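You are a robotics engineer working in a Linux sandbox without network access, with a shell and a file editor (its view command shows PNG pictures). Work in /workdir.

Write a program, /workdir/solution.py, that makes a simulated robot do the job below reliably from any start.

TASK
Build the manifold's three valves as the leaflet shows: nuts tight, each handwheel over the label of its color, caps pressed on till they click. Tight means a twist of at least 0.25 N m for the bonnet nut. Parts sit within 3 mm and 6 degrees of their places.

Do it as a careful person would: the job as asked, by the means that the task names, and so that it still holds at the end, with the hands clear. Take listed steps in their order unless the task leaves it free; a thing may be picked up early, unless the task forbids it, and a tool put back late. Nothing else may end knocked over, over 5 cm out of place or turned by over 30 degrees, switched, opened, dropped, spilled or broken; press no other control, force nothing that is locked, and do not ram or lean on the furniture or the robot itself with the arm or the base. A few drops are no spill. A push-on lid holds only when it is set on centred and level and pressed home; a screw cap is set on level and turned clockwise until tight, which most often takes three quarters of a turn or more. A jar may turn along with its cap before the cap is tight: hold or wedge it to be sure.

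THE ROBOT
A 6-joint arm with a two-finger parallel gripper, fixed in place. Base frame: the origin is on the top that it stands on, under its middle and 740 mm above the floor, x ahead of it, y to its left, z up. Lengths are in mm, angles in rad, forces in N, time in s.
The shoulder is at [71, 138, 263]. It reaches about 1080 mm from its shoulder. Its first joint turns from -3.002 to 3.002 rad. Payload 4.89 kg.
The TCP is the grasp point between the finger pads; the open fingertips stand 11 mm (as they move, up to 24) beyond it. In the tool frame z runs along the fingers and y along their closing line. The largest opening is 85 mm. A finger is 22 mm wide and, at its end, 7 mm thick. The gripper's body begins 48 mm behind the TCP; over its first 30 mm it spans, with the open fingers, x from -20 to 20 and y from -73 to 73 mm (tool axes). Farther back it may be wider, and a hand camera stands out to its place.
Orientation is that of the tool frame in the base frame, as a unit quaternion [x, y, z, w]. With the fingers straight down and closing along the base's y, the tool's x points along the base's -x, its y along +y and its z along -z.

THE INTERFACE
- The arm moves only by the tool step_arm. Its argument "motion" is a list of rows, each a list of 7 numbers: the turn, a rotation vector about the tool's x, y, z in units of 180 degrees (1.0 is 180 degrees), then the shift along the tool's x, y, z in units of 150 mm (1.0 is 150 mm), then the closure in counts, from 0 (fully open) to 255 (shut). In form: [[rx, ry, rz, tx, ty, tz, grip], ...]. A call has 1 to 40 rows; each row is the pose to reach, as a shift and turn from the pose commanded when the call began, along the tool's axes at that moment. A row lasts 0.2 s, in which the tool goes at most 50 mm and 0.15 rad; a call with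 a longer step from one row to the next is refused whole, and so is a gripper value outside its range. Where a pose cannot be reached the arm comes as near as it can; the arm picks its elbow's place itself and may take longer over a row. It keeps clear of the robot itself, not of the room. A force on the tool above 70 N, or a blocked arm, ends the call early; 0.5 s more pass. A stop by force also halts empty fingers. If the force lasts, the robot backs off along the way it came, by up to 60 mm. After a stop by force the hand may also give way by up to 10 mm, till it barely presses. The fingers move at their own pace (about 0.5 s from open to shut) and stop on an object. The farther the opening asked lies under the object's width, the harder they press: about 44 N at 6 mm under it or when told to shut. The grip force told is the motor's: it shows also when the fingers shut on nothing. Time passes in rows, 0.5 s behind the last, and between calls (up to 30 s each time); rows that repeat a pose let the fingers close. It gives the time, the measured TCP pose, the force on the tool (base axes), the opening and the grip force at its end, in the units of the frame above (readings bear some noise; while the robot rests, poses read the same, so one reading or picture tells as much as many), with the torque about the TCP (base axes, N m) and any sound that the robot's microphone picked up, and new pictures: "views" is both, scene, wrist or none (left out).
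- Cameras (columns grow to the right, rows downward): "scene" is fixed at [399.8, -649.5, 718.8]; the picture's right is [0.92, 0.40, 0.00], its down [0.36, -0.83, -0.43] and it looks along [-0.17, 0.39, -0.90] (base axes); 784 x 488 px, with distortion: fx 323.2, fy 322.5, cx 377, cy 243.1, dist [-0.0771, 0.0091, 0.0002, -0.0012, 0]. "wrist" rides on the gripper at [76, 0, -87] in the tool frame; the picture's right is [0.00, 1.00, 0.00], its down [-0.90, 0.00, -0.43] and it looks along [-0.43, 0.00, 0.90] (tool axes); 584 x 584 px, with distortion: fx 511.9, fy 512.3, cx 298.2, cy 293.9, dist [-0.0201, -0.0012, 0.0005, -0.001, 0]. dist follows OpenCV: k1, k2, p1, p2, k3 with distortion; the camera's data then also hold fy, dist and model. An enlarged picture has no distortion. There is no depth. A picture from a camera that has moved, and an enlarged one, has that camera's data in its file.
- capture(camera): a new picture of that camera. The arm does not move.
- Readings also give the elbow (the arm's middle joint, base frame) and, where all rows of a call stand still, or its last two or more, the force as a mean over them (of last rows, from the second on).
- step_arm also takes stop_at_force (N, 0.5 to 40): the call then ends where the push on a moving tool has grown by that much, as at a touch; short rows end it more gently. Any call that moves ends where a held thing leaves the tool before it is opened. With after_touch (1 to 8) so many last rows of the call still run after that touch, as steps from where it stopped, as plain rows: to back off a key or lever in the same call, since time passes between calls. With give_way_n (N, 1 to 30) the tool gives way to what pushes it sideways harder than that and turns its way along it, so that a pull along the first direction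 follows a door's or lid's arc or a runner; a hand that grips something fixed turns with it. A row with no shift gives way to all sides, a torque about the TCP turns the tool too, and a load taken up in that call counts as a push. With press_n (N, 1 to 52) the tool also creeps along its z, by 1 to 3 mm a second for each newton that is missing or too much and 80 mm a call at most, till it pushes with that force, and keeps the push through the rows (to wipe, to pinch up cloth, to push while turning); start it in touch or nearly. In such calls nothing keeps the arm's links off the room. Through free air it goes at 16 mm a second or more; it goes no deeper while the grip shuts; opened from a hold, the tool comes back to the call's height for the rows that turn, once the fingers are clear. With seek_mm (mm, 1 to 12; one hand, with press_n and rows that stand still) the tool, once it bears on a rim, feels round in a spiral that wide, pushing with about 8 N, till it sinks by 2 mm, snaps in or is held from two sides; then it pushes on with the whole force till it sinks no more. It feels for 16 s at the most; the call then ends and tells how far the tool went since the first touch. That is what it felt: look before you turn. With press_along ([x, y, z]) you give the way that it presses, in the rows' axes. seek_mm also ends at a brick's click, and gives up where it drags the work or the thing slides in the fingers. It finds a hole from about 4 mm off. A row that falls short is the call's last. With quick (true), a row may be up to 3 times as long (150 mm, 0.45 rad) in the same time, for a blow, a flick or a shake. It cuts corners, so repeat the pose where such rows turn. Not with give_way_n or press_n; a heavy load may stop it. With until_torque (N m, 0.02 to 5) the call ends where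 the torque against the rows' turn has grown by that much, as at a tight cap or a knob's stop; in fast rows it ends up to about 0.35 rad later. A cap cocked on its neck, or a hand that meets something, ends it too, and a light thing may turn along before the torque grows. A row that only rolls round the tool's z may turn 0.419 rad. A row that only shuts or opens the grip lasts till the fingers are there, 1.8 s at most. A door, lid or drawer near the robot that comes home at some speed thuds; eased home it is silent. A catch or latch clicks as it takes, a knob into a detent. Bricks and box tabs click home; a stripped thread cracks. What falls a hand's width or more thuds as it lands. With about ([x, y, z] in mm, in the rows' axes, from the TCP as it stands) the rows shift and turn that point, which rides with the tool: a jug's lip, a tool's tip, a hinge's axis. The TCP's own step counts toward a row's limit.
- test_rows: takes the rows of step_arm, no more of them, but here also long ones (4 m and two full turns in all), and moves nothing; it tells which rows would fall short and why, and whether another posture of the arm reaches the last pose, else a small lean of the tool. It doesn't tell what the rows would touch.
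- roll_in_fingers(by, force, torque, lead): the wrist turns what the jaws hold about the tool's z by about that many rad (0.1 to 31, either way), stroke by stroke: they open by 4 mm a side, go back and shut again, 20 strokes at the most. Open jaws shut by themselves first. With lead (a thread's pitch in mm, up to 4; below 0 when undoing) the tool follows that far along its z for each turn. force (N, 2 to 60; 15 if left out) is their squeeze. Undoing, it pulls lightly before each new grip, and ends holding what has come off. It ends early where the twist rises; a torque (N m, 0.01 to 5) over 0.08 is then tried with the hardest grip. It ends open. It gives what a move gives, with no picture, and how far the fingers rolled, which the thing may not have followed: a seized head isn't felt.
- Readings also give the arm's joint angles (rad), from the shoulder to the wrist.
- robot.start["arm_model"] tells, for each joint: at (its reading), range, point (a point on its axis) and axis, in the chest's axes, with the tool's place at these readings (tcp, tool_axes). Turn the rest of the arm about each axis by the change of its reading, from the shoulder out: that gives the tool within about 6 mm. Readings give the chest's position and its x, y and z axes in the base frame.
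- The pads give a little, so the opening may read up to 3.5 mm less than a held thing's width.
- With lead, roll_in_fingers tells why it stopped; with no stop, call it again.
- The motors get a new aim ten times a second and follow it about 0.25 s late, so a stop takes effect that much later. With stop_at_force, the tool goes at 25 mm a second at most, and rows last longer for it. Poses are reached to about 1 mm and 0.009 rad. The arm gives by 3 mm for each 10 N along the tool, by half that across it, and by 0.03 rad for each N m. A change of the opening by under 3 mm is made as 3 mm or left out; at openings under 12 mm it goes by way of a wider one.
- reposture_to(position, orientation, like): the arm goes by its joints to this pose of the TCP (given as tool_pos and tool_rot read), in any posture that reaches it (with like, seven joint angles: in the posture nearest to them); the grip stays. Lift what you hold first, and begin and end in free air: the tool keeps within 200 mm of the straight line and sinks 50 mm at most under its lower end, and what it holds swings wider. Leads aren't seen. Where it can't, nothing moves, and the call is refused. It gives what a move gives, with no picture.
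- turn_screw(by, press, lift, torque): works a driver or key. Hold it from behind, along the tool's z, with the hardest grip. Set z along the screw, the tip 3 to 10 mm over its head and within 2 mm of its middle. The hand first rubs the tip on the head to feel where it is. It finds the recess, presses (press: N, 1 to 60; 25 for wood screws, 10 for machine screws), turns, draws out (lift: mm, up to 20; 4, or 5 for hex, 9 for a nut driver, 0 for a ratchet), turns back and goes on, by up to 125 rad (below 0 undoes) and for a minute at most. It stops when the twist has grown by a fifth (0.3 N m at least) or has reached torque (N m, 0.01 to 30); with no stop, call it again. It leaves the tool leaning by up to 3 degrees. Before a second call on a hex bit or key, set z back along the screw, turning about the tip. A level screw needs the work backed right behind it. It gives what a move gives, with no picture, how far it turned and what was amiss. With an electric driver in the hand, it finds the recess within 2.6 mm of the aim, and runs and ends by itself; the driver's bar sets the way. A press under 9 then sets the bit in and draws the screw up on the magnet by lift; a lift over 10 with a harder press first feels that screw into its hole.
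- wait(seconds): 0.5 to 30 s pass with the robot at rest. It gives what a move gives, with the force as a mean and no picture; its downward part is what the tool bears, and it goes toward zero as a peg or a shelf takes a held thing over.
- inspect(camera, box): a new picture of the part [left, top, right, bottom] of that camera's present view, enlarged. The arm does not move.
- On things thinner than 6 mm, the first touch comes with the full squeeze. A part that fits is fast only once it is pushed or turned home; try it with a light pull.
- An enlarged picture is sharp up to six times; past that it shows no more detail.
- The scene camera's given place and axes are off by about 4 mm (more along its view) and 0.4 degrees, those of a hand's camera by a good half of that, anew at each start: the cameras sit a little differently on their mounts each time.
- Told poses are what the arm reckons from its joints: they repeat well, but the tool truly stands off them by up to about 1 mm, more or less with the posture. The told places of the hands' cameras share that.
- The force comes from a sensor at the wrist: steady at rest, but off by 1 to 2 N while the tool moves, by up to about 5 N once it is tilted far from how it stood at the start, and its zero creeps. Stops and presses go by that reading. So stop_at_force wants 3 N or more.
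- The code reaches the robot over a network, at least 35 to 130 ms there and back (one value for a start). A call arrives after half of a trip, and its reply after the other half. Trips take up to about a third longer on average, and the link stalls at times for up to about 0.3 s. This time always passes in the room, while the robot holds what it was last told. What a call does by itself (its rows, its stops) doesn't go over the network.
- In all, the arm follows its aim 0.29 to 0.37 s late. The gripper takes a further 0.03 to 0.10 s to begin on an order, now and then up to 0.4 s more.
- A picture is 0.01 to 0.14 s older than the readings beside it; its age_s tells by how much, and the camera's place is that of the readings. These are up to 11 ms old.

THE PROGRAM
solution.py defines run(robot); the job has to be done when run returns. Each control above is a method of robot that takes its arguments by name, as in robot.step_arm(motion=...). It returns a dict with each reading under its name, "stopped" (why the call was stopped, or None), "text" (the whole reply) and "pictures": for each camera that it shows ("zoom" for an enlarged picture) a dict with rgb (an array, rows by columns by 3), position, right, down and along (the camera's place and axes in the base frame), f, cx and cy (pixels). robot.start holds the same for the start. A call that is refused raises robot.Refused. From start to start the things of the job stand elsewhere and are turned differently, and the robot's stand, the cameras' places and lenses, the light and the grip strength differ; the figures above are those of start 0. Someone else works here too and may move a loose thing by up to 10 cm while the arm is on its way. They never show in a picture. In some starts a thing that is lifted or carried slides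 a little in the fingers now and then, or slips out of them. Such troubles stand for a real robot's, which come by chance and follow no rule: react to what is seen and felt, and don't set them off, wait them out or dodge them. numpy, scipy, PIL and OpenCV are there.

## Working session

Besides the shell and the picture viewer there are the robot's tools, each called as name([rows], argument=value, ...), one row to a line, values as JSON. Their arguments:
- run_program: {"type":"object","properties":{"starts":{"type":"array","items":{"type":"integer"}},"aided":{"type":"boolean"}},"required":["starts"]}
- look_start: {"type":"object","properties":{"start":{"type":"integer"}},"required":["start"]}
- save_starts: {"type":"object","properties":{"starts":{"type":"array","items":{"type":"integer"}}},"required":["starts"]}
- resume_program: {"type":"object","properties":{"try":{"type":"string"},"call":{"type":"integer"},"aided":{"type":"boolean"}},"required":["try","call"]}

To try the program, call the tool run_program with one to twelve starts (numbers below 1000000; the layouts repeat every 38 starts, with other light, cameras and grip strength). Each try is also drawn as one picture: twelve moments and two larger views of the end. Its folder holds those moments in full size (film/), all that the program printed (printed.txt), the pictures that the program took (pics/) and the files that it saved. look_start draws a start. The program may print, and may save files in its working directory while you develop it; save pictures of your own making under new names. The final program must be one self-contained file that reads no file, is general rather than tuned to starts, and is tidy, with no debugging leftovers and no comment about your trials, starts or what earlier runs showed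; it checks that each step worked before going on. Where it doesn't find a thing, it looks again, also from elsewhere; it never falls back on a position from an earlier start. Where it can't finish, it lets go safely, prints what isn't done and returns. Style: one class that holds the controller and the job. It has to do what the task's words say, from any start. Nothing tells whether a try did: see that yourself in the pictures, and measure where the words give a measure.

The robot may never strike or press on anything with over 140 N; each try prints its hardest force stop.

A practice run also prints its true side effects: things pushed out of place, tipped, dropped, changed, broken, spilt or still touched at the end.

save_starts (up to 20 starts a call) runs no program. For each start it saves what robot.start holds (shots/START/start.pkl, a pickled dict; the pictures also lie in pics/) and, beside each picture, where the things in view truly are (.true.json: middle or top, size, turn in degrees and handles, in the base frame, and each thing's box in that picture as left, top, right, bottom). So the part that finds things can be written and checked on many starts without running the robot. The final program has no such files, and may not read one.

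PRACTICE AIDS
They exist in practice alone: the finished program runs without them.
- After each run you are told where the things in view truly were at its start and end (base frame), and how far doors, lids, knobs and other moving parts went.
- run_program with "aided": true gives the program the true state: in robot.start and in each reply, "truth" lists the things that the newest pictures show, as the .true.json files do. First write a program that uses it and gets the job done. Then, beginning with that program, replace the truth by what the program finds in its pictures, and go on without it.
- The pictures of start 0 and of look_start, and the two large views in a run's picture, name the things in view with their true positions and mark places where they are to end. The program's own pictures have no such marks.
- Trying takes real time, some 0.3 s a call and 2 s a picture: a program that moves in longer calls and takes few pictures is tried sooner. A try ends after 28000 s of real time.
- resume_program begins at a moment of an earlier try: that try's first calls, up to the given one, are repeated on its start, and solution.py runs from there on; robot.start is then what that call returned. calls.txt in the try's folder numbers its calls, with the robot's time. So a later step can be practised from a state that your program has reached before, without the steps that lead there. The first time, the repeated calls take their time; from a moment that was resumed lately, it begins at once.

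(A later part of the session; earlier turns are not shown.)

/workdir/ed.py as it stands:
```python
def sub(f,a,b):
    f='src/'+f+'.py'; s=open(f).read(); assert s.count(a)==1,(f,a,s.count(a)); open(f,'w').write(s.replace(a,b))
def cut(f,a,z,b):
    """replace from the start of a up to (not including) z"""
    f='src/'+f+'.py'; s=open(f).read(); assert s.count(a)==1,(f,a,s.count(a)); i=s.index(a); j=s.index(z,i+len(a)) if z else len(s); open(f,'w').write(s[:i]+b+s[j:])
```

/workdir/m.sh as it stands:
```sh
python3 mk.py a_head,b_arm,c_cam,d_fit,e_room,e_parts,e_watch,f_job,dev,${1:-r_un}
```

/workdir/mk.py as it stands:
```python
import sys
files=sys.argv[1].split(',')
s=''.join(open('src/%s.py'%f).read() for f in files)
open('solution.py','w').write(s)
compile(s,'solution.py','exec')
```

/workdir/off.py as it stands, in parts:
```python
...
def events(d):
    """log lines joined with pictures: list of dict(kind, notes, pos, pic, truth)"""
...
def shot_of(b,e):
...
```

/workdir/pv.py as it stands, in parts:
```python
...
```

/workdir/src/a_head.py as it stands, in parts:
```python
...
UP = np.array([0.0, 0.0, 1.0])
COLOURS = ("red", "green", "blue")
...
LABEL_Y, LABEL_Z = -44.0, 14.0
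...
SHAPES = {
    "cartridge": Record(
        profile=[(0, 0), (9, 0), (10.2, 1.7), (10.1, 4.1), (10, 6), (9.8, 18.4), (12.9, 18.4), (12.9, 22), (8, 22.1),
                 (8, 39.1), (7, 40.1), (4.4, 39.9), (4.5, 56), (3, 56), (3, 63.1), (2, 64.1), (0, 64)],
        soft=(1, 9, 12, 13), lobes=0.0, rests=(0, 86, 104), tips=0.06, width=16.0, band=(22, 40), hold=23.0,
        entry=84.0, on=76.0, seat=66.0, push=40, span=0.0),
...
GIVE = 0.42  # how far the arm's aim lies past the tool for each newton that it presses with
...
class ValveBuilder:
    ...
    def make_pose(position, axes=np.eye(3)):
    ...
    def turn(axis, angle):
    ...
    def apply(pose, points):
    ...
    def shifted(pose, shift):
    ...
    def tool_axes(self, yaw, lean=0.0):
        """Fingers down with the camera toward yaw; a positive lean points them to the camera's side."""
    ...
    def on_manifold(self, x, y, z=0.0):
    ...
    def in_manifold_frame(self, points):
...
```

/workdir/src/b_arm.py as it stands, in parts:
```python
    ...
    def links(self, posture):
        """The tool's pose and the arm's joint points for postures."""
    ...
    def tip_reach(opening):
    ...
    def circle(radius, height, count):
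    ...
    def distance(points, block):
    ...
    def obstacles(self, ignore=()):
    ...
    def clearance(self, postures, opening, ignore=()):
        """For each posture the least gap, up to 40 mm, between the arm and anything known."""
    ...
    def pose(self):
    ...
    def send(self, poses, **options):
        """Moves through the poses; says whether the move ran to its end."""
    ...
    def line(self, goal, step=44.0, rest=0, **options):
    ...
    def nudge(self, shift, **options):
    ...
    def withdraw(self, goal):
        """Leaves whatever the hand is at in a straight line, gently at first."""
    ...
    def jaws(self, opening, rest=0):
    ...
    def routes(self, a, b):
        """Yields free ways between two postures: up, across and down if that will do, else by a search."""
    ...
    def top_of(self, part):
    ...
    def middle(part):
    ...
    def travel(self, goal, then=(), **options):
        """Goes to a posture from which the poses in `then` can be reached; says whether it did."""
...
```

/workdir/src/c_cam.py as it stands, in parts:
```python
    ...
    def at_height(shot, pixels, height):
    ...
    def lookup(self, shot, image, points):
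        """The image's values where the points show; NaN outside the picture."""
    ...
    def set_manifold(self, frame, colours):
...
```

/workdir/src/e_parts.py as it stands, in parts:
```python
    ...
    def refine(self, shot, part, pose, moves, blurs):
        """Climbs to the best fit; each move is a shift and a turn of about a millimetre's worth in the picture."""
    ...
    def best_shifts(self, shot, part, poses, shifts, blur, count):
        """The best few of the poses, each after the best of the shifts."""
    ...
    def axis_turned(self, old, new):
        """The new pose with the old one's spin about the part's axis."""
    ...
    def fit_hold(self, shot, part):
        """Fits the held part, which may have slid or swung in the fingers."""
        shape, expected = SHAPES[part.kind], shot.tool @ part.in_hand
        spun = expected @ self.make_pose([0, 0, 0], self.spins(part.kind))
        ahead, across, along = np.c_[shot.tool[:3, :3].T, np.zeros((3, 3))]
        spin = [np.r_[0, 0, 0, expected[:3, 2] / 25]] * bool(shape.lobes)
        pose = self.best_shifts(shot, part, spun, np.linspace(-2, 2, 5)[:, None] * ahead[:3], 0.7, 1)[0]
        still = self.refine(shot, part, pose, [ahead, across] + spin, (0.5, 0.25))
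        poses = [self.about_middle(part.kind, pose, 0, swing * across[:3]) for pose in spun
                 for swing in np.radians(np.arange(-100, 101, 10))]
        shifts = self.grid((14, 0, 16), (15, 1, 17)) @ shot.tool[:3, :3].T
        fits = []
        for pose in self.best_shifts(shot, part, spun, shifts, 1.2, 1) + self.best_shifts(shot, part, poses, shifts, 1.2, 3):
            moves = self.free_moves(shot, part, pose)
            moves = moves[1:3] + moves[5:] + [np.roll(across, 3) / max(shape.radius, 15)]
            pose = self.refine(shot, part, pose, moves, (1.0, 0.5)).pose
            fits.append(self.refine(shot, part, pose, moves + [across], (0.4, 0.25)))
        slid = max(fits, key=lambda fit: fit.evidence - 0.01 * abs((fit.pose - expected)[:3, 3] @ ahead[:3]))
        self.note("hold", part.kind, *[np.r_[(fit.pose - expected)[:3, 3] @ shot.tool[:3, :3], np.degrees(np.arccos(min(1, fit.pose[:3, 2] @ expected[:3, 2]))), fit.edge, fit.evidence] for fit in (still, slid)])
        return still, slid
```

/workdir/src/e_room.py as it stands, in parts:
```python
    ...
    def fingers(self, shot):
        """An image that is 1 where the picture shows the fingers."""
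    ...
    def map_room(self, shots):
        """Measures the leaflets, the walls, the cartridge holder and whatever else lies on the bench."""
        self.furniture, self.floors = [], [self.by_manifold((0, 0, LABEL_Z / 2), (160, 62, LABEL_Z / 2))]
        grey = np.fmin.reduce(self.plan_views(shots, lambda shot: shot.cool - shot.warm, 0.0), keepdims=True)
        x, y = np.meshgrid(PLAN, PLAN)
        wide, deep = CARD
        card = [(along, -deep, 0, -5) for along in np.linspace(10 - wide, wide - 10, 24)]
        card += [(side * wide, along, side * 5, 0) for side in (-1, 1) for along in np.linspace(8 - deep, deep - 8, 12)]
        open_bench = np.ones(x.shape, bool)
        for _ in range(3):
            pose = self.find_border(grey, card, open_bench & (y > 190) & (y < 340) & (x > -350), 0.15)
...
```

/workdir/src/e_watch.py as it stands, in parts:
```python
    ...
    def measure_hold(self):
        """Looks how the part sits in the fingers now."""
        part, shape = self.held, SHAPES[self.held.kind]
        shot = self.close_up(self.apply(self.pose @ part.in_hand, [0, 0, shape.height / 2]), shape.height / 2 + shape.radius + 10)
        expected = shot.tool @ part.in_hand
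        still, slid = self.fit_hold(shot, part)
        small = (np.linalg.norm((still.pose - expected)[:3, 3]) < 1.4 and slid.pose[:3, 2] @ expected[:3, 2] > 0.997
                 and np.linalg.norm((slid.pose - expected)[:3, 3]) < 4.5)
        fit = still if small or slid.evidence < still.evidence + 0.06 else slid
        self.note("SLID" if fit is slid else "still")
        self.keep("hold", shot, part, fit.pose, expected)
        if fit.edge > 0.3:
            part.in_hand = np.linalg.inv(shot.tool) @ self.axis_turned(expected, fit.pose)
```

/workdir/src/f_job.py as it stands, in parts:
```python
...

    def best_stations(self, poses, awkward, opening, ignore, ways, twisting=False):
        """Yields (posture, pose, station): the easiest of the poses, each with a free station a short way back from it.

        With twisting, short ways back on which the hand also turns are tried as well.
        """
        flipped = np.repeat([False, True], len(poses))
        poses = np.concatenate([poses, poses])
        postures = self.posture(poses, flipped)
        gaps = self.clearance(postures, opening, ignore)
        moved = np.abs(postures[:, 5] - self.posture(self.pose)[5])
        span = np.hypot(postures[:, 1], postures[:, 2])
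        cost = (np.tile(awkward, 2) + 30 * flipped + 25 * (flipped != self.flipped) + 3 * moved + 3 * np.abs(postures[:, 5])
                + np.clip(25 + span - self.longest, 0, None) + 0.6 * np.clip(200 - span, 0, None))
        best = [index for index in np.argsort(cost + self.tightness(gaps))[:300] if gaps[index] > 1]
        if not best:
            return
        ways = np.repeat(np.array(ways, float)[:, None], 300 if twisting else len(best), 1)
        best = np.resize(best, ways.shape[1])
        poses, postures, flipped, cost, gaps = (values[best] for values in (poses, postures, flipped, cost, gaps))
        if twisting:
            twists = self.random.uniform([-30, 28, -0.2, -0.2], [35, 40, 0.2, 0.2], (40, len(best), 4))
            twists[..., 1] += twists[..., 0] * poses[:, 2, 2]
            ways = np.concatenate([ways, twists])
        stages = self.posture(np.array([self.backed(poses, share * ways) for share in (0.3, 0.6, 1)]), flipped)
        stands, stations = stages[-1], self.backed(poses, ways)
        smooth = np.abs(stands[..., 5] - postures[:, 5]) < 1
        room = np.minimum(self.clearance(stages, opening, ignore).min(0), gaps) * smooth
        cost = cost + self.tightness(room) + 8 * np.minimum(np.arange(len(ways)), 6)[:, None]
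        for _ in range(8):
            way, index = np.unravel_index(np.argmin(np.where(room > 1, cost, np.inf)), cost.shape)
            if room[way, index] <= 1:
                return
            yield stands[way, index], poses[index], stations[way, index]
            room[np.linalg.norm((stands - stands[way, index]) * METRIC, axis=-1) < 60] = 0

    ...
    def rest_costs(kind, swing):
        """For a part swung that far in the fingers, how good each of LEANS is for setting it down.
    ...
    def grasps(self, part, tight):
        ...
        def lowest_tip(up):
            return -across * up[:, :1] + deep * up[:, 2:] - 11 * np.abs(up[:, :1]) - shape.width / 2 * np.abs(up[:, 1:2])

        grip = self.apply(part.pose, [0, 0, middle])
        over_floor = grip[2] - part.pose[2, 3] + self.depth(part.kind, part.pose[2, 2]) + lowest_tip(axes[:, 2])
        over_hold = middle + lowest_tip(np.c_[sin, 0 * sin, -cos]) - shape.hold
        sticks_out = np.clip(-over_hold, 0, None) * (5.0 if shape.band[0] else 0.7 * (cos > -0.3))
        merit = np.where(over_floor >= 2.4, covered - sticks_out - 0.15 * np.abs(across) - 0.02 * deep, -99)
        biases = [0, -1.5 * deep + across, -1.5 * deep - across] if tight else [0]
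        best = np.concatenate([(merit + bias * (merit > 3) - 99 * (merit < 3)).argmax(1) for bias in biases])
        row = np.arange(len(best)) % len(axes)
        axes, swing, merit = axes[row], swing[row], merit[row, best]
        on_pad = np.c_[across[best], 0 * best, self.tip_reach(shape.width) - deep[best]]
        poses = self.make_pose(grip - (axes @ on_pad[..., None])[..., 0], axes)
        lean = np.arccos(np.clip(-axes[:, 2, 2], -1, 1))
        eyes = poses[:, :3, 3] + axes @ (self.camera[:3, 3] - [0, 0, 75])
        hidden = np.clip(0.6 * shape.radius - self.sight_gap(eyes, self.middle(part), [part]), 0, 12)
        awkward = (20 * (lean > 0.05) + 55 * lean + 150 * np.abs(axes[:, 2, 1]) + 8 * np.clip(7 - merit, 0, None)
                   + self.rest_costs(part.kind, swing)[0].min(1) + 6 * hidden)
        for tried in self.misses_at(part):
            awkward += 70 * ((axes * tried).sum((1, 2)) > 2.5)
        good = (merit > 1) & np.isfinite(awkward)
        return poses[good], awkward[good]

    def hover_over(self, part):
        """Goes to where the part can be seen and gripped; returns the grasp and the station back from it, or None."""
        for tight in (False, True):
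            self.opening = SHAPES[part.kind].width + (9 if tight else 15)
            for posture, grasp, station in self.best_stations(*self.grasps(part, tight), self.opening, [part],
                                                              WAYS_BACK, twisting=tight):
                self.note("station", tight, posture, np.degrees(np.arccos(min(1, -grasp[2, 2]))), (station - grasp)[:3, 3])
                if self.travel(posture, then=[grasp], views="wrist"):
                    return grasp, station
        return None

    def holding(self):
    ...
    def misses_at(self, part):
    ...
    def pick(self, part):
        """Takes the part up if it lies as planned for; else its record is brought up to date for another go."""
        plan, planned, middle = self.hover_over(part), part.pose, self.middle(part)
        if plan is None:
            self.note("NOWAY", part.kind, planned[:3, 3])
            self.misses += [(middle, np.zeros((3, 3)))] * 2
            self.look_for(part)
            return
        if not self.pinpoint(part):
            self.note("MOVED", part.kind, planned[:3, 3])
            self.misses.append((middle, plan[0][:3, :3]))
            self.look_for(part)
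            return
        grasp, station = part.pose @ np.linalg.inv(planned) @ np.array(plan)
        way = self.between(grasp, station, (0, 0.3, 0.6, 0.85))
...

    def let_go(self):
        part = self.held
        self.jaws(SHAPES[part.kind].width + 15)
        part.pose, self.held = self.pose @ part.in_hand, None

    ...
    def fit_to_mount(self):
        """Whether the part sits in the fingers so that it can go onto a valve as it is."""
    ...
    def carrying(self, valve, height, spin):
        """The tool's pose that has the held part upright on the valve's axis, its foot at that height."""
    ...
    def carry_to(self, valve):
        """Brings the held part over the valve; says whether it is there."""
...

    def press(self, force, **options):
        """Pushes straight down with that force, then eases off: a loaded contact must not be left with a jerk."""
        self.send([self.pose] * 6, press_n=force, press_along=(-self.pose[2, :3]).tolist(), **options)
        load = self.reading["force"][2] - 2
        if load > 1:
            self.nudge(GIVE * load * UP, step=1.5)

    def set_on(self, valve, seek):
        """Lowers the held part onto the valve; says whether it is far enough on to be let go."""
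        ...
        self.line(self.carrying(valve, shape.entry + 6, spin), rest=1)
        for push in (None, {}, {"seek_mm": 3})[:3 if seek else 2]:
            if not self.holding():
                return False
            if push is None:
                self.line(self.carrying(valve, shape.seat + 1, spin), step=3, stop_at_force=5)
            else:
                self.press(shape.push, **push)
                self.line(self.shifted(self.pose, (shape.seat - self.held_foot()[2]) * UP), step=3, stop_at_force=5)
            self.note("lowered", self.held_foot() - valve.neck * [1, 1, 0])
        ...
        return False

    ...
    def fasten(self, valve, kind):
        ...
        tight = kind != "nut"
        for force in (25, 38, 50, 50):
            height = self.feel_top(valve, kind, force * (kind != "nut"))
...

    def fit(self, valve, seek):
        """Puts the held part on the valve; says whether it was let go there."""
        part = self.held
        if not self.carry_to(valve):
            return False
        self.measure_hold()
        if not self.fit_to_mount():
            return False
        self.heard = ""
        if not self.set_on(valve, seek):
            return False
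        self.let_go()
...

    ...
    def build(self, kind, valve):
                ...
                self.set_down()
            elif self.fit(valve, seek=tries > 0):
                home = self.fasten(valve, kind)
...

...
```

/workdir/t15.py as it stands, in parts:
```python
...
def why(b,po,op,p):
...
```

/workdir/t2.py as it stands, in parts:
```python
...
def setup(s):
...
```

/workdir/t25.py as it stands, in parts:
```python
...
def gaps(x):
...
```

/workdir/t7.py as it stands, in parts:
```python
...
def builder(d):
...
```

View /tmp/s.png

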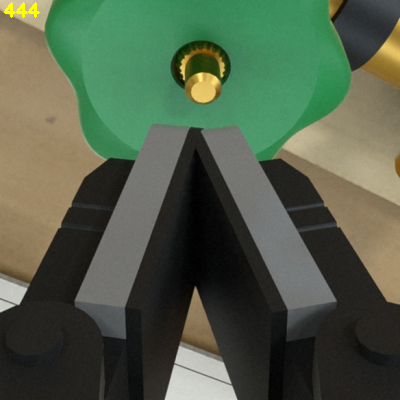

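```bash
cd /workdir && grep -E "^# (necks|calib)" runs/032_start14/log.txt | tail -1 | cut -c1-200; cat > src/r_x.py <<'E'

class Dev(ValveBuilder):
    def __init__(s,robot):
        s.robot=robot; s.reading=robot.start; s.opening=0.; s.heard=''
    def note(s,*a): print(*a)
    def show(s,t): r=s.reading; print(t,r['time_s'],r['tool_pos'],r['force'],r['moment'],r['width'],np.degrees(s.pose[:2,2]).round(2),r['stopped'])
def run(robot):
    b=Dev(robot); b.show('0')
    b.send([b.pose]*6,press_n=40,press_along=(-b.pose[2,:3]).tolist(),give_way_n=2); b.show('press'); print(b.reading['text'][-300:])
    b.nudge(GIVE*(b.reading['force'][2]-2)*UP,step=1.5); b.show('ease')
    b.jaws(31); b.nudge(60*UP,step=8)
E
sh m.sh r_x
```

```text
# necks [[569.97, -299.11, 84.03], [474.97, -299.17, 84.03], [379.92, -299.27, 84.03]]
```

resume_program(try="032_start14", call=96)

```text
start 14: the program ran to its end; ended at 130 s after 4 calls; force stops 0; side effects: none; picture: runs/035_start14/film.png
truly, at the start (base frame, mm): valve cartridge middle [565.0, -439.0, 32.0], turned 176.0 degrees; chrome cover middle [407.0, -422.0, 11.0], turned -164.0 degrees; blue handwheel middle [166.0, -298.0, 8.0], turned 169.0 degrees; valve cartridge middle [848.0, -380.0, 32.0], turned 27.0 degrees; chrome cover middle [344.0, -128.0, 11.0], turned -97.0 degrees; red handwheel middle [144.0, -540.0, 8.0], turned 75.0 degrees; valve cartridge middle [603.0, -62.0, 32.0], turned 15.0 degrees; chrome cover middle [197.0, -447.0, 11.0], turned -102.0 degrees; green handwheel middle [255.0, -365.0, 8.0], turned 12.0 degrees; bonnet nut middle [758.0, -479.0, 8.0], turned 109.0 degrees; stem cap middle [487.0, -421.0, 8.0], turned -76.0 degrees; bonnet nut middle [884.0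, -293.0, 8.0], turned -139.0 degrees; stem cap middle [243.0, -286.0, 8.0], turned -32.0 degrees; bonnet nut middle [665.0, -126.0, 8.0], turned -76.0 degrees; stem cap middle [324.0, -401.0, 8.0], turned 47.0 degrees; leaflet middle [475.0, -569.0, 133.0], turned 180.0 degrees
truly, at the end (base frame, mm): valve cartridge middle [571.0, -301.0, 100.0], turned 178.0 degrees; chrome cover middle [407.0, -422.0, 11.0], turned -164.0 degrees; blue handwheel middle [166.0, -298.0, 8.0], turned 169.0 degrees; valve cartridge middle [848.0, -380.0, 32.0], turned 27.0 degrees; chrome cover middle [344.0, -128.0, 11.0], turned -97.0 degrees; red handwheel middle [144.0, -540.0, 8.0], turned 75.0 degrees; chrome cover middle [197.0, -447.0, 11.0], turned -102.0 degrees; green handwheel middle [255.0, -365.0, 8.0], turned 12.0 degrees; bonnet nut middle [758.0, -479.0, 8.0], turned 109.0 degrees; stem cap middle [487.0, -421.0, 8.0], turned -76.0 degrees; bonnet nut middle [884.0, -293.0, 8.0], turned -139.0 degrees; stem cap middle [243.0, -286.0, 8.0], turned -32.0 degrees; stem cap middle [324.0, -401.0, 8.0], turned 47.0 degrees; cartridge holder middle [690.0, -340.0, 9.0], turned 180.0 degrees; leaflet middle [475.0, -569.0, 133.0], turned 180.0 degrees
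0 122.0 [570.7, -299.5, 129.4] [0.9, -0.9, -6.1] [-0.05, -0.04, 0.02] 15.6 [-0.44  0.14] stopped in row 4: the force on the tool changed by as much as was asked; the commanded pose now lies on the row's line, as far along as the tool got
press 124.0 [571.1, -299.7, 114.4] [-4.7, 2.6, 24.3] [0.03, 0.16, 0.01] 15.6 [-0.21 -0.29] None
01]
width: 15.6
finger_force: 38.5
joint angles: [-0.756, 0.499, 0.0, 1.868, 2.367, 1.576, -0.145]
elbow: [213.1, -133.9, 635.9]
joints allow a turn about the tool's z of: [3.142, -2.793]
chest position: [-0.3, 0.1, 263.1]
chest axes: [[1.0, 0.0, 0.0005], [0.0, 1.0, -0.0003], [-0.0005, 0.0003, 1.0]]
ease 126.1 [571.0, -299.7, 114.2] [3.4, -1.6, 0.5] [-0.08, 0.0, 0.01] 15.6 [-0.03 -0.11] None
```

```bash
cd /workdir && cat > src/r_x.py <<'E'

class Dev(ValveBuilder):
    def __init__(s,robot):
        s.robot=robot; s.reading=robot.start; s.opening=0.; s.heard=''
    def note(s,*a): print(*a)
    def show(s): r=s.reading; return '%s %s %s|'%(r['tool_pos'],np.round(r['force']).astype(int).tolist(),np.degrees(s.pose[:2,2]).round(1).tolist())
def run(robot):
    b=Dev(robot); A=b.tool_axes(np.arctan2(b.pose[0,1],-b.pose[1,1]))
    for off in ((0,0),(1.5,-1),(-1.5,1),(1,1.5)):
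      for mode in ({},{'give_way_n':1},{'give_way_n':3}):
        b.line(b.make_pose([569.7+off[0],-299.3+off[1],140],A),step=3,rest=1)
        b.line(b.make_pose([569.7+off[0],-299.3+off[1],115],A),step=3,stop_at_force=5); t=b.show()
        b.send([b.pose]*10,press_n=36,press_along=(-b.pose[2,:3]).tolist(),**mode); t+=b.show()
        b.nudge(GIVE*(b.reading['force'][2]-2)*UP,step=1.5); t+=b.show()
        print(off,list(mode.values()),t)
        b.nudge(30*UP,step=1.5)
E
sh m.sh r_x
```

```text
(no output)
```

resume_program(try="032_start14", call=95)

```text
start 14: the program ran to its end; ended at 282 s after 60 calls; force stops 0; side effects: valve cartridge0 is still touched; picture: runs/036_start14/film.png
truly, at the start (base frame, mm): valve cartridge middle [565.0, -439.0, 32.0], turned 176.0 degrees; chrome cover middle [407.0, -422.0, 11.0], turned -164.0 degrees; blue handwheel middle [166.0, -298.0, 8.0], turned 169.0 degrees; valve cartridge middle [848.0, -380.0, 32.0], turned 27.0 degrees; chrome cover middle [344.0, -128.0, 11.0], turned -97.0 degrees; red handwheel middle [144.0, -540.0, 8.0], turned 75.0 degrees; valve cartridge middle [603.0, -62.0, 32.0], turned 15.0 degrees; chrome cover middle [197.0, -447.0, 11.0], turned -102.0 degrees; green handwheel middle [255.0, -365.0, 8.0], turned 12.0 degrees; bonnet nut middle [758.0, -479.0, 8.0], turned 109.0 degrees; stem cap middle [487.0, -421.0, 8.0], turned -76.0 degrees; bonnet nut middle [884.0, -293.0, 8.0], turned -139.0 degrees; stem cap middle [243.0, -286.0, 8.0], turned -32.0 degrees; bonnet nut middle [665.0, -126.0, 8.0], turned -76.0 degrees; stem cap middle [324.0, -401.0, 8.0], turned 47.0 degrees; leaflet middle [475.0, -569.0, 133.0], turned 180.0 degrees
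truly, at the end (base frame, mm): valve cartridge middle [569.0, -297.0, 144.0], turned 178.0 degrees; chrome cover middle [407.0, -422.0, 11.0], turned -164.0 degrees; blue handwheel middle [166.0, -298.0, 8.0], turned 169.0 degrees; valve cartridge middle [848.0, -380.0, 32.0], turned 27.0 degrees; chrome cover middle [344.0, -128.0, 11.0], turned -97.0 degrees; red handwheel middle [144.0, -540.0, 8.0], turned 75.0 degrees; chrome cover middle [197.0, -447.0, 11.0], turned -102.0 degrees; green handwheel middle [255.0, -365.0, 8.0], turned 12.0 degrees; bonnet nut middle [758.0, -479.0, 8.0], turned 109.0 degrees; stem cap middle [487.0, -421.0, 8.0], turned -76.0 degrees; bonnet nut middle [884.0, -293.0, 8.0], turned -139.0 degrees; stem cap middle [243.0, -286.0, 8.0], turned -32.0 degrees; stem cap middle [324.0, -401.0, 8.0], turned 47.0 degrees; cartridge holder middle [690.0, -340.0, 9.0], turned 180.0 degrees; leaflet middle [475.0, -569.0, 133.0], turned 180.0 degrees
(0, 0) [] [569.8, -299.3, 130.0] [1, 0, 0] [-0.4, 0.1]|[570.4, -300.1, 112.4] [-5, 7, 36] [0.1, -0.0]|[570.4, -300.1, 112.4] [3, 0, 2] [0.1, -0.0]|
(0, 0) [1] [569.2, -299.4, 126.9] [1, 0, 0] [0.4, 0.1]|[570.2, -299.7, 112.0] [0, 0, 34] [0.2, 0.3]|[569.5, -299.9, 111.8] [6, -5, 1] [0.3, 0.6]|
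(0, 0) [3] [569.6, -299.1, 127.7] [0, 0, 1] [-0.2, 0.2]|[570.0, -299.8, 111.9] [-1, 2, 35] [0.2, -0.1]|[569.5, -299.7, 111.9] [6, -5, 1] [0.5, -0.2]|
(1.5, -1) [] [571.3, -300.1, 129.7] [0, 0, 2] [0.5, -0.3]|[571.1, -300.1, 129.6] [-8, 7, 35] [0.7, -0.2]|[571.3, -300.2, 129.7] [0, 0, 4] [0.5, -0.3]|
(1.5, -1) [1] [570.9, -299.9, 128.6] [-1, 0, 0] [-0.3, 0.3]|[570.3, -299.4, 111.9] [-1, 0, 34] [0.0, -0.3]|[569.8, -299.0, 111.9] [6, -5, 2] [0.0, -0.6]|
(1.5, -1) [3] [570.9, -300.6, 129.5] [0, 1, 1] [-0.1, 0.1]|[570.3, -300.1, 129.4] [-1, 4, 37] [0.9, -0.6]|[568.5, -298.3, 126.0] [1, -1, -6] [-0.1, 0.1]|
(-1.5, 1) [] [568.3, -298.2, 126.8] [1, 0, 0] [0.1, -0.4]|[569.6, -299.6, 111.9] [-4, 4, 35] [0.3, -0.3]|[569.6, -299.6, 111.9] [3, -1, 4] [0.3, -0.5]|
(-1.5, 1) [1] [568.7, -298.9, 126.3] [0, 1, -1] [0.0, 0.1]|[570.2, -300.1, 111.9] [-1, 1, 36] [-1.1, 1.1]|[569.8, -299.9, 112.0] [7, -6, 2] [-1.3, 1.4]|
(-1.5, 1) [3] [567.9, -298.2, 127.1] [0, 0, 1] [0.2, -0.1]|[569.7, -299.5, 112.1] [0, 3, 35] [0.3, -0.2]|[569.6, -299.4, 112.1] [7, -3, 3] [0.3, -0.2]|
(1, 1.5) [] [570.1, -298.3, 128.8] [-1, 0, 0] [0.3, 0.1]|[570.2, -299.1, 111.9] [-11, 4, 34] [-0.2, -0.2]|[570.2, -299.1, 111.9] [-4, -3, 3] [-0.2, -0.2]|
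(1, 1.5) [1] [570.0, -299.0, 126.5] [2, -4, -3] [0.2, -0.2]|[570.1, -299.8, 111.8] [0, 0, 34] [-0.3, 0.6]|[569.8, -299.7, 111.8] [6, -6, 2] [-0.3, 0.8]|
(1, 1.5) [3] [571.2, -297.8, 130.1] [0, 0, 1] [-0.0, -0.1]|[570.4, -298.3, 129.6] [-3, 0, 37] [1.5, 0.5]|[568.8, -297.4, 128.8] [-1, -2, 1] [0.5, 0.3]|
```

```bash
cd /workdir && cat > src/r_x.py <<'E'

class Dev(ValveBuilder):
    def __init__(s,robot):
        s.robot=robot; s.reading=robot.start; s.opening=0.; s.heard=''
    def note(s,*a): print(*a)
    def show(s): r=s.reading; return '%s %s %s|'%(r['tool_pos'],np.round(r['force']).astype(int).tolist(),np.degrees(s.pose[:2,2]).round(1).tolist())
def run(robot):
    b=Dev(robot); A=b.tool_axes(np.arctan2(b.pose[0,1],-b.pose[1,1]))
    for f in (25,38,50):
        b.line(b.make_pose([569.97,-299.1,172],A),step=3,rest=1)
        b.line(b.make_pose([569.97,-299.1,149],A),step=3,stop_at_force=5); t=b.show()
        b.send([b.pose]*10,press_n=f,press_along=(-b.pose[2,:3]).tolist(),give_way_n=1); t+=b.show()
        b.nudge(GIVE*(b.reading['force'][2]-2)*UP,step=1.5); t+=b.show()
        print(f,t)
    b.nudge(30*UP,step=1.5)
E
sh m.sh r_x
```

```text
(no output)
```

resume_program(try="032_start14", call=103)

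```text
start 14: the program ran to its end; ended at 167 s after 13 calls; force stops 0; side effects: none; picture: runs/037_start14/film.png
truly, at the start (base frame, mm): valve cartridge middle [565.0, -439.0, 32.0], turned 176.0 degrees; chrome cover middle [407.0, -422.0, 11.0], turned -164.0 degrees; blue handwheel middle [166.0, -298.0, 8.0], turned 169.0 degrees; valve cartridge middle [848.0, -380.0, 32.0], turned 27.0 degrees; chrome cover middle [344.0, -128.0, 11.0], turned -97.0 degrees; red handwheel middle [144.0, -540.0, 8.0], turned 75.0 degrees; valve cartridge middle [603.0, -62.0, 32.0], turned 15.0 degrees; chrome cover middle [197.0, -447.0, 11.0], turned -102.0 degrees; green handwheel middle [255.0, -365.0, 8.0], turned 12.0 degrees; bonnet nut middle [758.0, -479.0, 8.0], turned 109.0 degrees; stem cap middle [487.0, -421.0, 8.0], turned -76.0 degrees; bonnet nut middle [884.0, -293.0, 8.0], turned -139.0 degrees; stem cap middle [243.0, -286.0, 8.0], turned -32.0 degrees; bonnet nut middle [665.0, -126.0, 8.0], turned -76.0 degrees; stem cap middle [324.0, -401.0, 8.0], turned 47.0 degrees; leaflet middle [475.0, -569.0, 133.0], turned 180.0 degrees
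truly, at the end (base frame, mm): valve cartridge middle [570.0, -299.0, 98.0], turned 178.0 degrees; chrome cover middle [407.0, -422.0, 11.0], turned -164.0 degrees; blue handwheel middle [166.0, -298.0, 8.0], turned 169.0 degrees; valve cartridge middle [848.0, -380.0, 32.0], turned 27.0 degrees; chrome cover middle [344.0, -128.0, 11.0], turned -97.0 degrees; red handwheel middle [144.0, -540.0, 8.0], turned 75.0 degrees; chrome cover middle [197.0, -447.0, 11.0], turned -102.0 degrees; green handwheel middle [255.0, -365.0, 8.0], turned 12.0 degrees; bonnet nut middle [758.0, -479.0, 8.0], turned 109.0 degrees; stem cap middle [487.0, -421.0, 8.0], turned -76.0 degrees; bonnet nut middle [884.0, -293.0, 8.0], turned -139.0 degrees; stem cap middle [243.0, -286.0, 8.0], turned -32.0 degrees; stem cap middle [324.0, -401.0, 8.0], turned 47.0 degrees; cartridge holder middle [690.0, -340.0, 9.0], turned 180.0 degrees; leaflet middle [475.0, -569.0, 133.0], turned 180.0 degrees
25 [569.9, -298.9, 160.5] [1, 0, 1] [0.4, 0.1]|[569.7, -298.5, 159.5] [-2, 2, 26] [0.9, -0.4]|[568.4, -297.8, 159.2] [1, -1, 3] [0.6, -0.1]|
38 [570.0, -298.1, 159.3] [0, -1, 0] [-0.0, -0.1]|[568.0, -296.8, 153.2] [-3, 2, 38] [0.7, -0.8]|[567.2, -294.9, 153.7] [1, -1, 4] [0.0, -0.3]|
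50 [570.3, -299.2, 153.8] [0, -1, 1] [-0.0, -0.1]|[570.1, -299.8, 153.4] [-2, 1, 50] [1.0, -0.3]|[567.7, -298.1, 153.6] [1, -2, 7] [0.5, 0.2]|
```

```bash
cd /workdir && cat > t22.py <<'E'
from t15 import *
b=setup(17); P=b.links(np.array([-1.77,431.37,80.19,0,0,-2.55])).pose; P[:3,3]=[87.2,-547.2,36.9]; I=np.linalg.inv(P)
for v in b.valves: print(b.apply(I,[*v.neck[:2],130]).round(),b.apply(I,[*v.neck[:2],122]).round())
print(b.apply(I,[[71,-604,16],[87,-547,16]]).round(), b.in_manifold_frame(P[:3,3]).round(), (P[:3,:3].T@b.frame[:3,:3]).round(2))
E
python3 t22.py; S=584 python3 pv.py 032_start17 424
```

```text
[ -76. -121.  -93.] [ -76. -121.  -85.]
[-76. -26. -93.] [-76. -26. -85.]
[-75.  69. -93.] [-75.  69. -85.]
[[ 51. -29.  21.]
 [  0.   0.  21.]] [27. 76. 37.] [[ 0.01  1.    0.  ]
 [ 1.   -0.01  0.  ]
 [ 0.    0.   -1.  ]]
```

View /tmp/s.png

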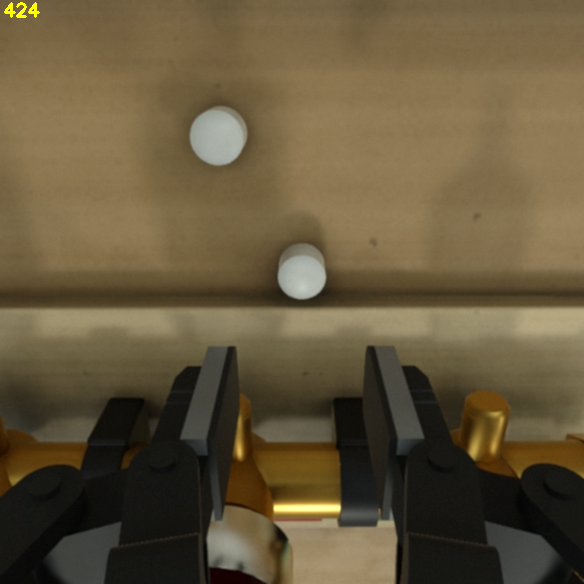

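```bash
cd /workdir && cat t7.py | head -30; cat > t22.py <<'E'
from t7 import *
b,ev=builder('runs/032_start17')
e=[e for e in ev if e['i']==424][0]; sh=shot_of(b,e)
print(b.in_manifold_frame(b.at_height(sh,[[20,307],[300,307],[560,307]],14)).round(1))
shots=[shot_of(b,e) for e in ev if 'wrist' in e['fn'] and e['i']<20]
X,Y=np.meshgrid(np.arange(-200,200,.5),np.arange(100,-100,-.5)); P=b.on_manifold(X,Y,14.)
ims=[np.nan_to_num(b.lookup(s,s.rgb,P)) for s in shots]; ims.sort(key=lambda m:-(m>0).mean()); ims=[np.clip(m*1.4,0,255).astype(np.uint8) for m in ims[:2]]
for m in ims: cv2.rectangle(m,(80,76),(720,324),(255,0,255),1)
cv2.imwrite('/tmp/s.png',np.vstack(ims)[...,::-1])
E
python3 t22.py
```

```text
from off import *
exec(source('a_head,b_arm,c_cam,d_fit,e_room,e_parts,e_watch'))
KIND={'valve cartridge':'cartridge','bonnet nut':'nut','chrome cover':'cover','stem cap':'cap'}
class B(ValveBuilder):
    def note(s,*a): pass
def tparts(b,truth):
    out=[]
    for t in truth or []:
        n=t['name']; k='wheel' if 'handwheel' in n else KIND.get(n)
        if k: out.append(Record(kind=k,colour=n.split()[0] if k=='wheel' else None,centre=np.array(t['centre']),tilt=t['tilt'],yaw=t['yaw']))
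    return out
def builder(d):
    r=R(); r.start=start_of(d); b=B(r); b.tones(b.shot(r.start['pictures']['wrist'])) 
    for l in open(d+'/log.txt'):
        if l.startswith('# calibration'):
            x=np.array(ast.literal_eval(l[14:l.index(']')+1])); b.camera=b.mount@b.make_pose(x[:3],Rotation.from_rotvec(x[3:6]/300).as_matrix())
    ev=events(d); b.wood={}
    b.tones(shot_of(b,ev[1])); return b,ev
def samples(d):
    """(tag, shot, part with true pose)"""
    b,ev=builder(d); axis={}
    for e in ev:
        if 'zoom' not in e['fn']: continue
        n=[x for x in e['notes'] if x.split()[0] in('hover','hold','POSE')]
        if not n: continue
        tag,kind=n[-1].split()[:2]; sh=shot_of(b,e)
        c=[p for p in tparts(b,e['truth']) if p.kind==kind and (p.centre[2]>40)==(tag=='hold') or p.kind==kind and tag=='hold']
        if not c: continue
        p=min(c,key=lambda p:np.linalg.norm(b.project(sh,p.centre)-292)+(np.linalg.norm(p.centre-e['pos']) if tag=='hold' else 0)*20)
        if tag!='hold' and np.linalg.norm(b.project(sh,p.centre)-292)>120: continueTraceback (most recent call last):
    m, n = a.shape[-2:]
    ^^^^
ValueError: not enough values to unpack (expected 2, got 0)

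During handling of the above exception, another exception occurred:

Traceback (most recent call last):
  File "/workdir/t22.py", line 4, in <module>
    print(b.in_manifold_frame(b.at_height(sh,[[20,307],[300,307],[560,307]],14)).round(1))
          ~~~~~~~~~~~~~~~~~~~^^^^^^^^^^^^^^^^^^^^^^^^^^^^^^^^^^^^^^^^^^^^^^^^^^^
  File "<string>", line 131, in in_manifold_frame
numpy.linalg.LinAlgError: 0-dimensional array given. Array must be at least two-dimensional
```

View /tmp/s.png

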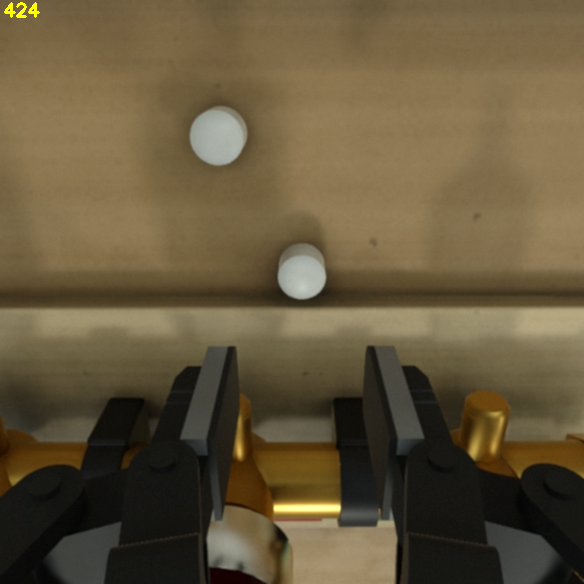

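```bash
cd /workdir && python3 - <<'E'
s=open('t7.py').read()
s=s.replace("    ev=events(d); b.wood={}\n","        if l.startswith('# necks'):\n            N=np.array(ast.literal_eval(l[8:])); a=N[2]-N[0]; b.set_manifold(b.make_pose([*N[1,:2],0],b.turn('z',np.arctan2(a[1],a[0]))),COLOURS)\n    ev=events(d); b.wood={}\n")
open('t7.py','w').write(s)
E
python3 t22.py
```

```text
[[-83.4  63.6  14. ]
 [ 26.   63.4  14. ]
 [127.5  63.2  14. ]]
```

View /tmp/s.png

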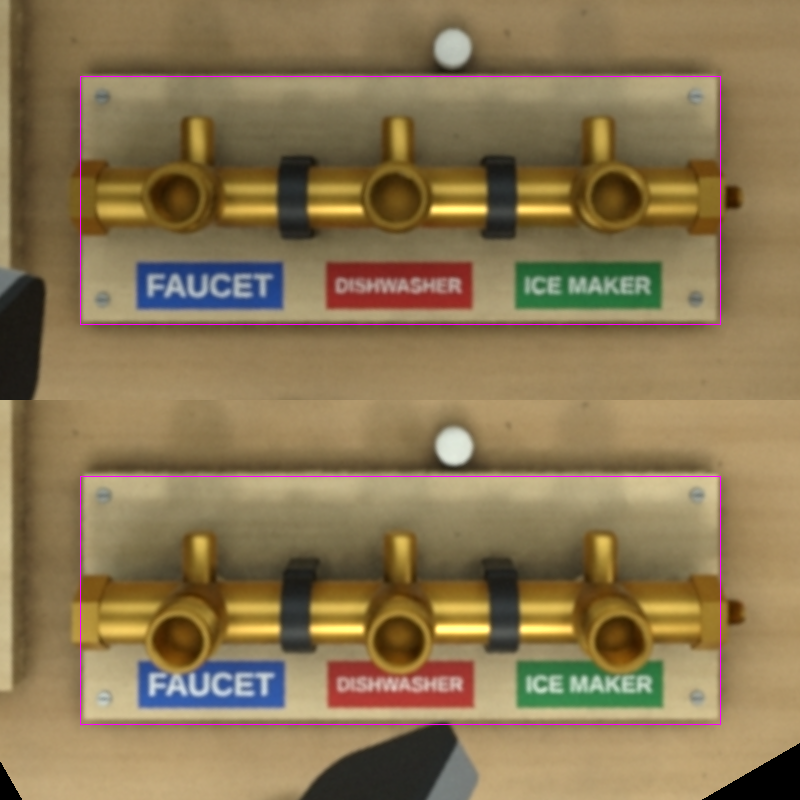

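```bash
cd /workdir && cp -r src src_v4 && python3 - <<'E'
from ed import *
sub('e_room','(160, 62, LABEL_Z / 2)','(161, 63.5, LABEL_Z / 2)')
sub('f_job','''    def press(self, force, **options):
        """Pushes straight down with that force, then eases off: a loaded contact must not be left with a jerk."""
        self.send([self.pose] * 6, press_n=force, press_along=(-self.pose[2, :3]).tolist(), **options)
''','''    def press(self, force, seek=False):
        """Pushes straight down with that force, giving way sideways or feeling for the hole; then eases off."""
        options = {"seek_mm": 3} if seek else {"give_way_n": 1}
        self.send([self.pose] * 9, press_n=force, press_along=(-self.pose[2, :3]).tolist(), **options)
''')
sub('f_job','''        for push in (None, {}, {"seek_mm": 3})[:3 if seek else 2]:
            if not self.holding():
                return False
            if push is None:
                self.line(self.carrying(valve, shape.seat + 1, spin), step=3, stop_at_force=5)
            else:
                self.press(shape.push, **push)
''','''        for push in range(3 if seek else 2):
            if not self.holding():
                return False
            if push == 0:
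                self.line(self.carrying(valve, shape.seat + 1, spin), step=3, stop_at_force=5)
            else:
                self.press(shape.push, seek=push == 2)
''')
sub('f_job','''    def fit(self, valve, seek):
        """Puts the held part on the valve; says whether it was let go there."""
        part = self.held
        if not self.carry_to(valve):
            return False
        self.measure_hold()
        if not self.fit_to_mount():
            return False
        self.heard = ""
        if not self.set_on(valve, seek):
''','''    def fit(self, valve, tries):
        """Puts the held part on the valve; says whether it was let go there."""
        part = self.held
        if not self.carry_to(valve):
            return False
        if not (self.measure_hold() or tries > 2) or not self.fit_to_mount():
            return False
        self.heard = ""
        if not self.set_on(valve, seek=tries > 0):
''')
sub('f_job','self.fit(valve, seek=tries > 0)','self.fit(valve, tries)')
sub('f_job','for force in (25, 38, 50, 50):','for force in (25, 38, 50, 50, 50, 50):')
sub('e_watch','"""Looks how the part sits in the fingers now."""','"""Looks how the part sits in the fingers now; says whether it was seen there."""')
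sub('e_watch','''self.axis_turned(expected, fit.pose)
''','''self.axis_turned(expected, fit.pose)
        return max(still.edge, slid.edge) > 0.2
''')
sub('e_parts','''        pose = self.best_shifts(shot, part, spun, np.linspace(-2, 2, 5)[:, None] * ahead[:3], 0.7, 1)[0]
        still = self.refine(shot, part, pose, [ahead, across] + spin, (0.5, 0.25))
''','''        fits = []
        for way, amounts in ((along, np.arange(-2, 5)), (ahead, np.arange(-2, 3))):
            pose = self.best_shifts(shot, part, spun, amounts[:, None] * way[:3], 0.7, 1)[0]
            fits.append(self.refine(shot, part, pose, [way, across] + spin, (0.5, 0.25)))
        still = fits[0] if fits[0].evidence > fits[1].evidence + 0.03 else fits[1]
''')
sub('e_parts','"""Fits the held part, which may have slid or swung in the fingers."""','"""Two fits of the held part: one nearly as it was gripped, and one slid or swung in the fingers."""')
# room demanded
sub('f_job','''def best_stations(self, poses, awkward, opening, ignore, ways, twisting=False):''','''def best_stations(self, poses, awkward, opening, ignore, ways, least=1.0, twisting=False):''')
sub('f_job','''        With twisting, short ways back on which the hand also turns are tried as well.''','''        The hand keeps the least gap on that way. With twisting, ways on which it also turns are tried as well.''')
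sub('f_job','[:300] if gaps[index] > 1]','[:300] if gaps[index] > least]')
sub('f_job','np.where(room > 1, cost, np.inf)','np.where(room > least, cost, np.inf)')
sub('f_job','if room[way, index] <= 1:','if room[way, index] <= least:')
sub('f_job','WAYS_BACK, twisting=tight):','WAYS_BACK, 1.0 if tight else 3.0, tight):')
sub('f_job','''        biases = [0, -1.5 * deep + across, -1.5 * deep - across] if tight else [0]
''','''        biases = [0] + tight * [-np.abs(across - 5), -np.abs(across + 5), across - 1.5 * deep, -across - 1.5 * deep]
''')
sub('f_job','''+ self.rest_costs(part.kind, swing)[0].min(1) + 6 * hidden)''','''+ self.rest_costs(part.kind, swing)[0].min(1) + 6 * hidden + np.abs(across[best]))''')
sub('f_job','''        plan, planned, middle = self.hover_over(part), part.pose, self.middle(part)
        if plan is None:
            self.note("NOWAY", part.kind, planned[:3, 3])
            self.misses += [(middle, np.zeros((3, 3)))] * 2
''','''        planned, middle, misses = part.pose, self.middle(part), len(self.misses_at(part))
        plan = self.hover_over(part) if misses < 4 else None
        if plan is None:
            self.note("NOWAY", part.kind, planned[:3, 3])
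            self.misses += [(middle, np.zeros((3, 3)))] * 2
            if misses:
                self.rake(part)
''')
sub('f_job','''    def let_go(self):''','''    def rake(self, part):
        """Drags a part that can't be gripped where it lies into the open, with the shut fingers on its top."""
        shape, grasps = SHAPES[part.kind], self.grasps(part, False)[0]
        shifts = np.vstack([self.circle(length, 0, 12) for length in (45, 90)])
        tracks = shifts[:, None] * np.linspace(0.15, 1, 8)[:, None]
        free = np.min([self.distance(self.middle(part) + tracks, block).min(1) for block in self.obstacles([part])], 0)
        rooms = [self.clearance(self.posture(self.shifted(grasps, shift), False), shape.width + 15, [part]).max()
                 for shift in shifts]
        gains = np.minimum(rooms, 2 * (free - shape.radius) + 15) - 0.05 * np.linalg.norm(shifts, axis=1)
        yaw, lean, roll = self.random.uniform(0, [2 * np.pi, 1.1, 2 * np.pi], (4000, 3)).T
        axes = self.tool_axes(yaw, lean) @ self.turn("z", roll)
        tips = np.c_[np.clip(axes[:, 2, :2] / 0.2, -1, 1) * [-11, -7], np.full(len(axes), self.tip_reach(0))]
        touches = self.make_pose([*self.middle(part)[:2], self.top_of(part)] - (axes @ tips[..., None])[..., 0], axes)
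        self.opening = 0.0
        for posture, touch, _ in self.best_stations(touches, 60 * lean, 0.0, [part], [(0, 50, 0, 0), (0, 25, 0, 0)], 4.0):
            way = self.posture(self.make_pose(touch[:3, 3] + tracks, touch[:3, :3]), posture[4] > np.pi / 2)
            usable = np.where(self.clearance(way, 0.0, [part]).min(1) > 3, gains, 0.0)
            shift = shifts[usable.argmax()]
            self.note("rake", posture, shift, usable.max())
            if usable.max() > 0 and self.travel(posture, then=[touch, self.shifted(touch, shift)]):
                self.line(self.shifted(touch, -8 * UP), step=3, stop_at_force=4)
                self.nudge(-8 * GIVE * UP)
                self.nudge(shift, step=4, stop_at_force=15)
                self.withdraw(self.shifted(self.pose, 28 * UP))
                part.pose = self.shifted(part.pose, shift)
                return

    def let_go(self):''')
E
cat > t22.py <<'E'
from t15 import *
import time
b=setup(17); p=min(b.parts,key=lambda p:np.linalg.norm(p.pose[:2,3]-(-193,-497)))
b.parts=[q for q in b.parts if q is p or q.kind in('wheel','cap')]
def tr(po,then=(),**k):
    print(why(b,po,0,p),np.degrees(np.arccos(-then[0][2,2])).round(),len(list(islice(b.routes(b.posture(b.pose),po),1)))); return False
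b.travel=tr; b.note=lambda *a: print(*[np.round(x,2) if not isinstance(x,str) else x for x in a]); t=time.time(); b.rake(p); print(time.time()-t)
E
python3 t22.py
```

```text
rake [ -2.03 350.46 -85.15   0.6   -0.61  -1.1 ] [-77.94  45.     0.  ] 23.5
15 [-6, 17, -28, 15] [0, 247, 134] 53 [0, 44, -66, 21] [259, 105, 8] mast 21 reach 1 47.0 1
rake [ -2.06 330.59 -98.69   0.71  -0.52   1.86] [22.5  38.97  0.  ] 0.0
rake [ -2.08 317.57 -97.09   0.83  -0.43  -1.08] [-90.   0.   0.] 27.66
16 [-6, 17, -28, 15] [0, 247, 134] 29 w1 [407, -67, 58] mast 13 reach 1 52.0 1
rake [-2.1400e+00  3.1392e+02 -9.4340e+01  7.6000e-01 -3.2000e-01  1.5000e-01] [45.  0.  0.] 0.0
rake [ -2.01 369.49 -44.24   0.49  -0.64  -0.83] [-77.94  45.     0.  ] 23.5
12 [-6, 17, -28, 15] [0, 247, 134] 84 [0, 44, -66, 21] [259, 105, 8] mast 3 reach 1 45.0 1
rake [ -1.96 366.41 -82.29   0.58  -0.79  -0.9 ] [-77.94  45.     0.  ] 23.5
12 [-6, 17, -28, 15] [0, 247, 134] 56 w2 [5, 0, 32] mast 34 reach 1 54.0 1
rake [ -2.01 536.93  24.27  -2.62   3.8    2.02] [45.   77.94  0.  ] 7.9
14 [0, -44, -66, 21] [0, 247, 134] 57 [0, 44, -66, 21] [259, 105, 8] mast 8 reach 1 46.0 1
rake [ -1.96 554.97   2.17  -2.67   3.93   2.31] [45.   77.94  0.  ] 7.9
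5 [-6, 17, -28, 15] [0, 247, 134] 48 w1 [0, 343, 134] mast 33 reach 1 51.0 1
5.351316928863525
```

```bash
cd /workdir && sh m.sh && wc -l solution.py src/*.py && cat m.sh && ls
```

```text
  1675 solution.py
   131 src/a_head.py
   356 src/b_arm.py
   179 src/c_cam.py
   120 src/d_fit.py
    23 src/dev.py
    36 src/dev_aided.py
   211 src/e_parts.py
   115 src/e_room.py
   111 src/e_watch.py
   422 src/f_job.py
     7 src/r_aided.py
     5 src/r_collect.py
    30 src/r_flip.py
    24 src/r_probe.py
     7 src/r_un.py
    15 src/r_x.py
  3467 total
python3 mk.py a_head,b_arm,c_cam,d_fit,e_room,e_parts,e_watch,f_job,dev,${1:-r_un}
base.py
cal.py
ed.py
fit.pkl
lay.pkl
lay.py
lay2.py
lg.sh
lib.py
m.sh
m1.py
meas.py
mk.py
off.py
ov.py
pics
probe.py
pv.py
runs
sh.py
sheet.py
shots
solution.py
src
src_v1
src_v2
src_v3
src_v4
start0
summ.py
t1.py
t10.py
t11.py
t12.py
t13.py
t14.py
t15.py
t16.py
t17.py
t18.py
t19.py
t2.py
t20.py
t21.py
t22.py
t23.py
t24.py
t25.py
t26.py
t3.py
t4.py
t5.py
t6.py
t7.py
t8.py
t9.py
```

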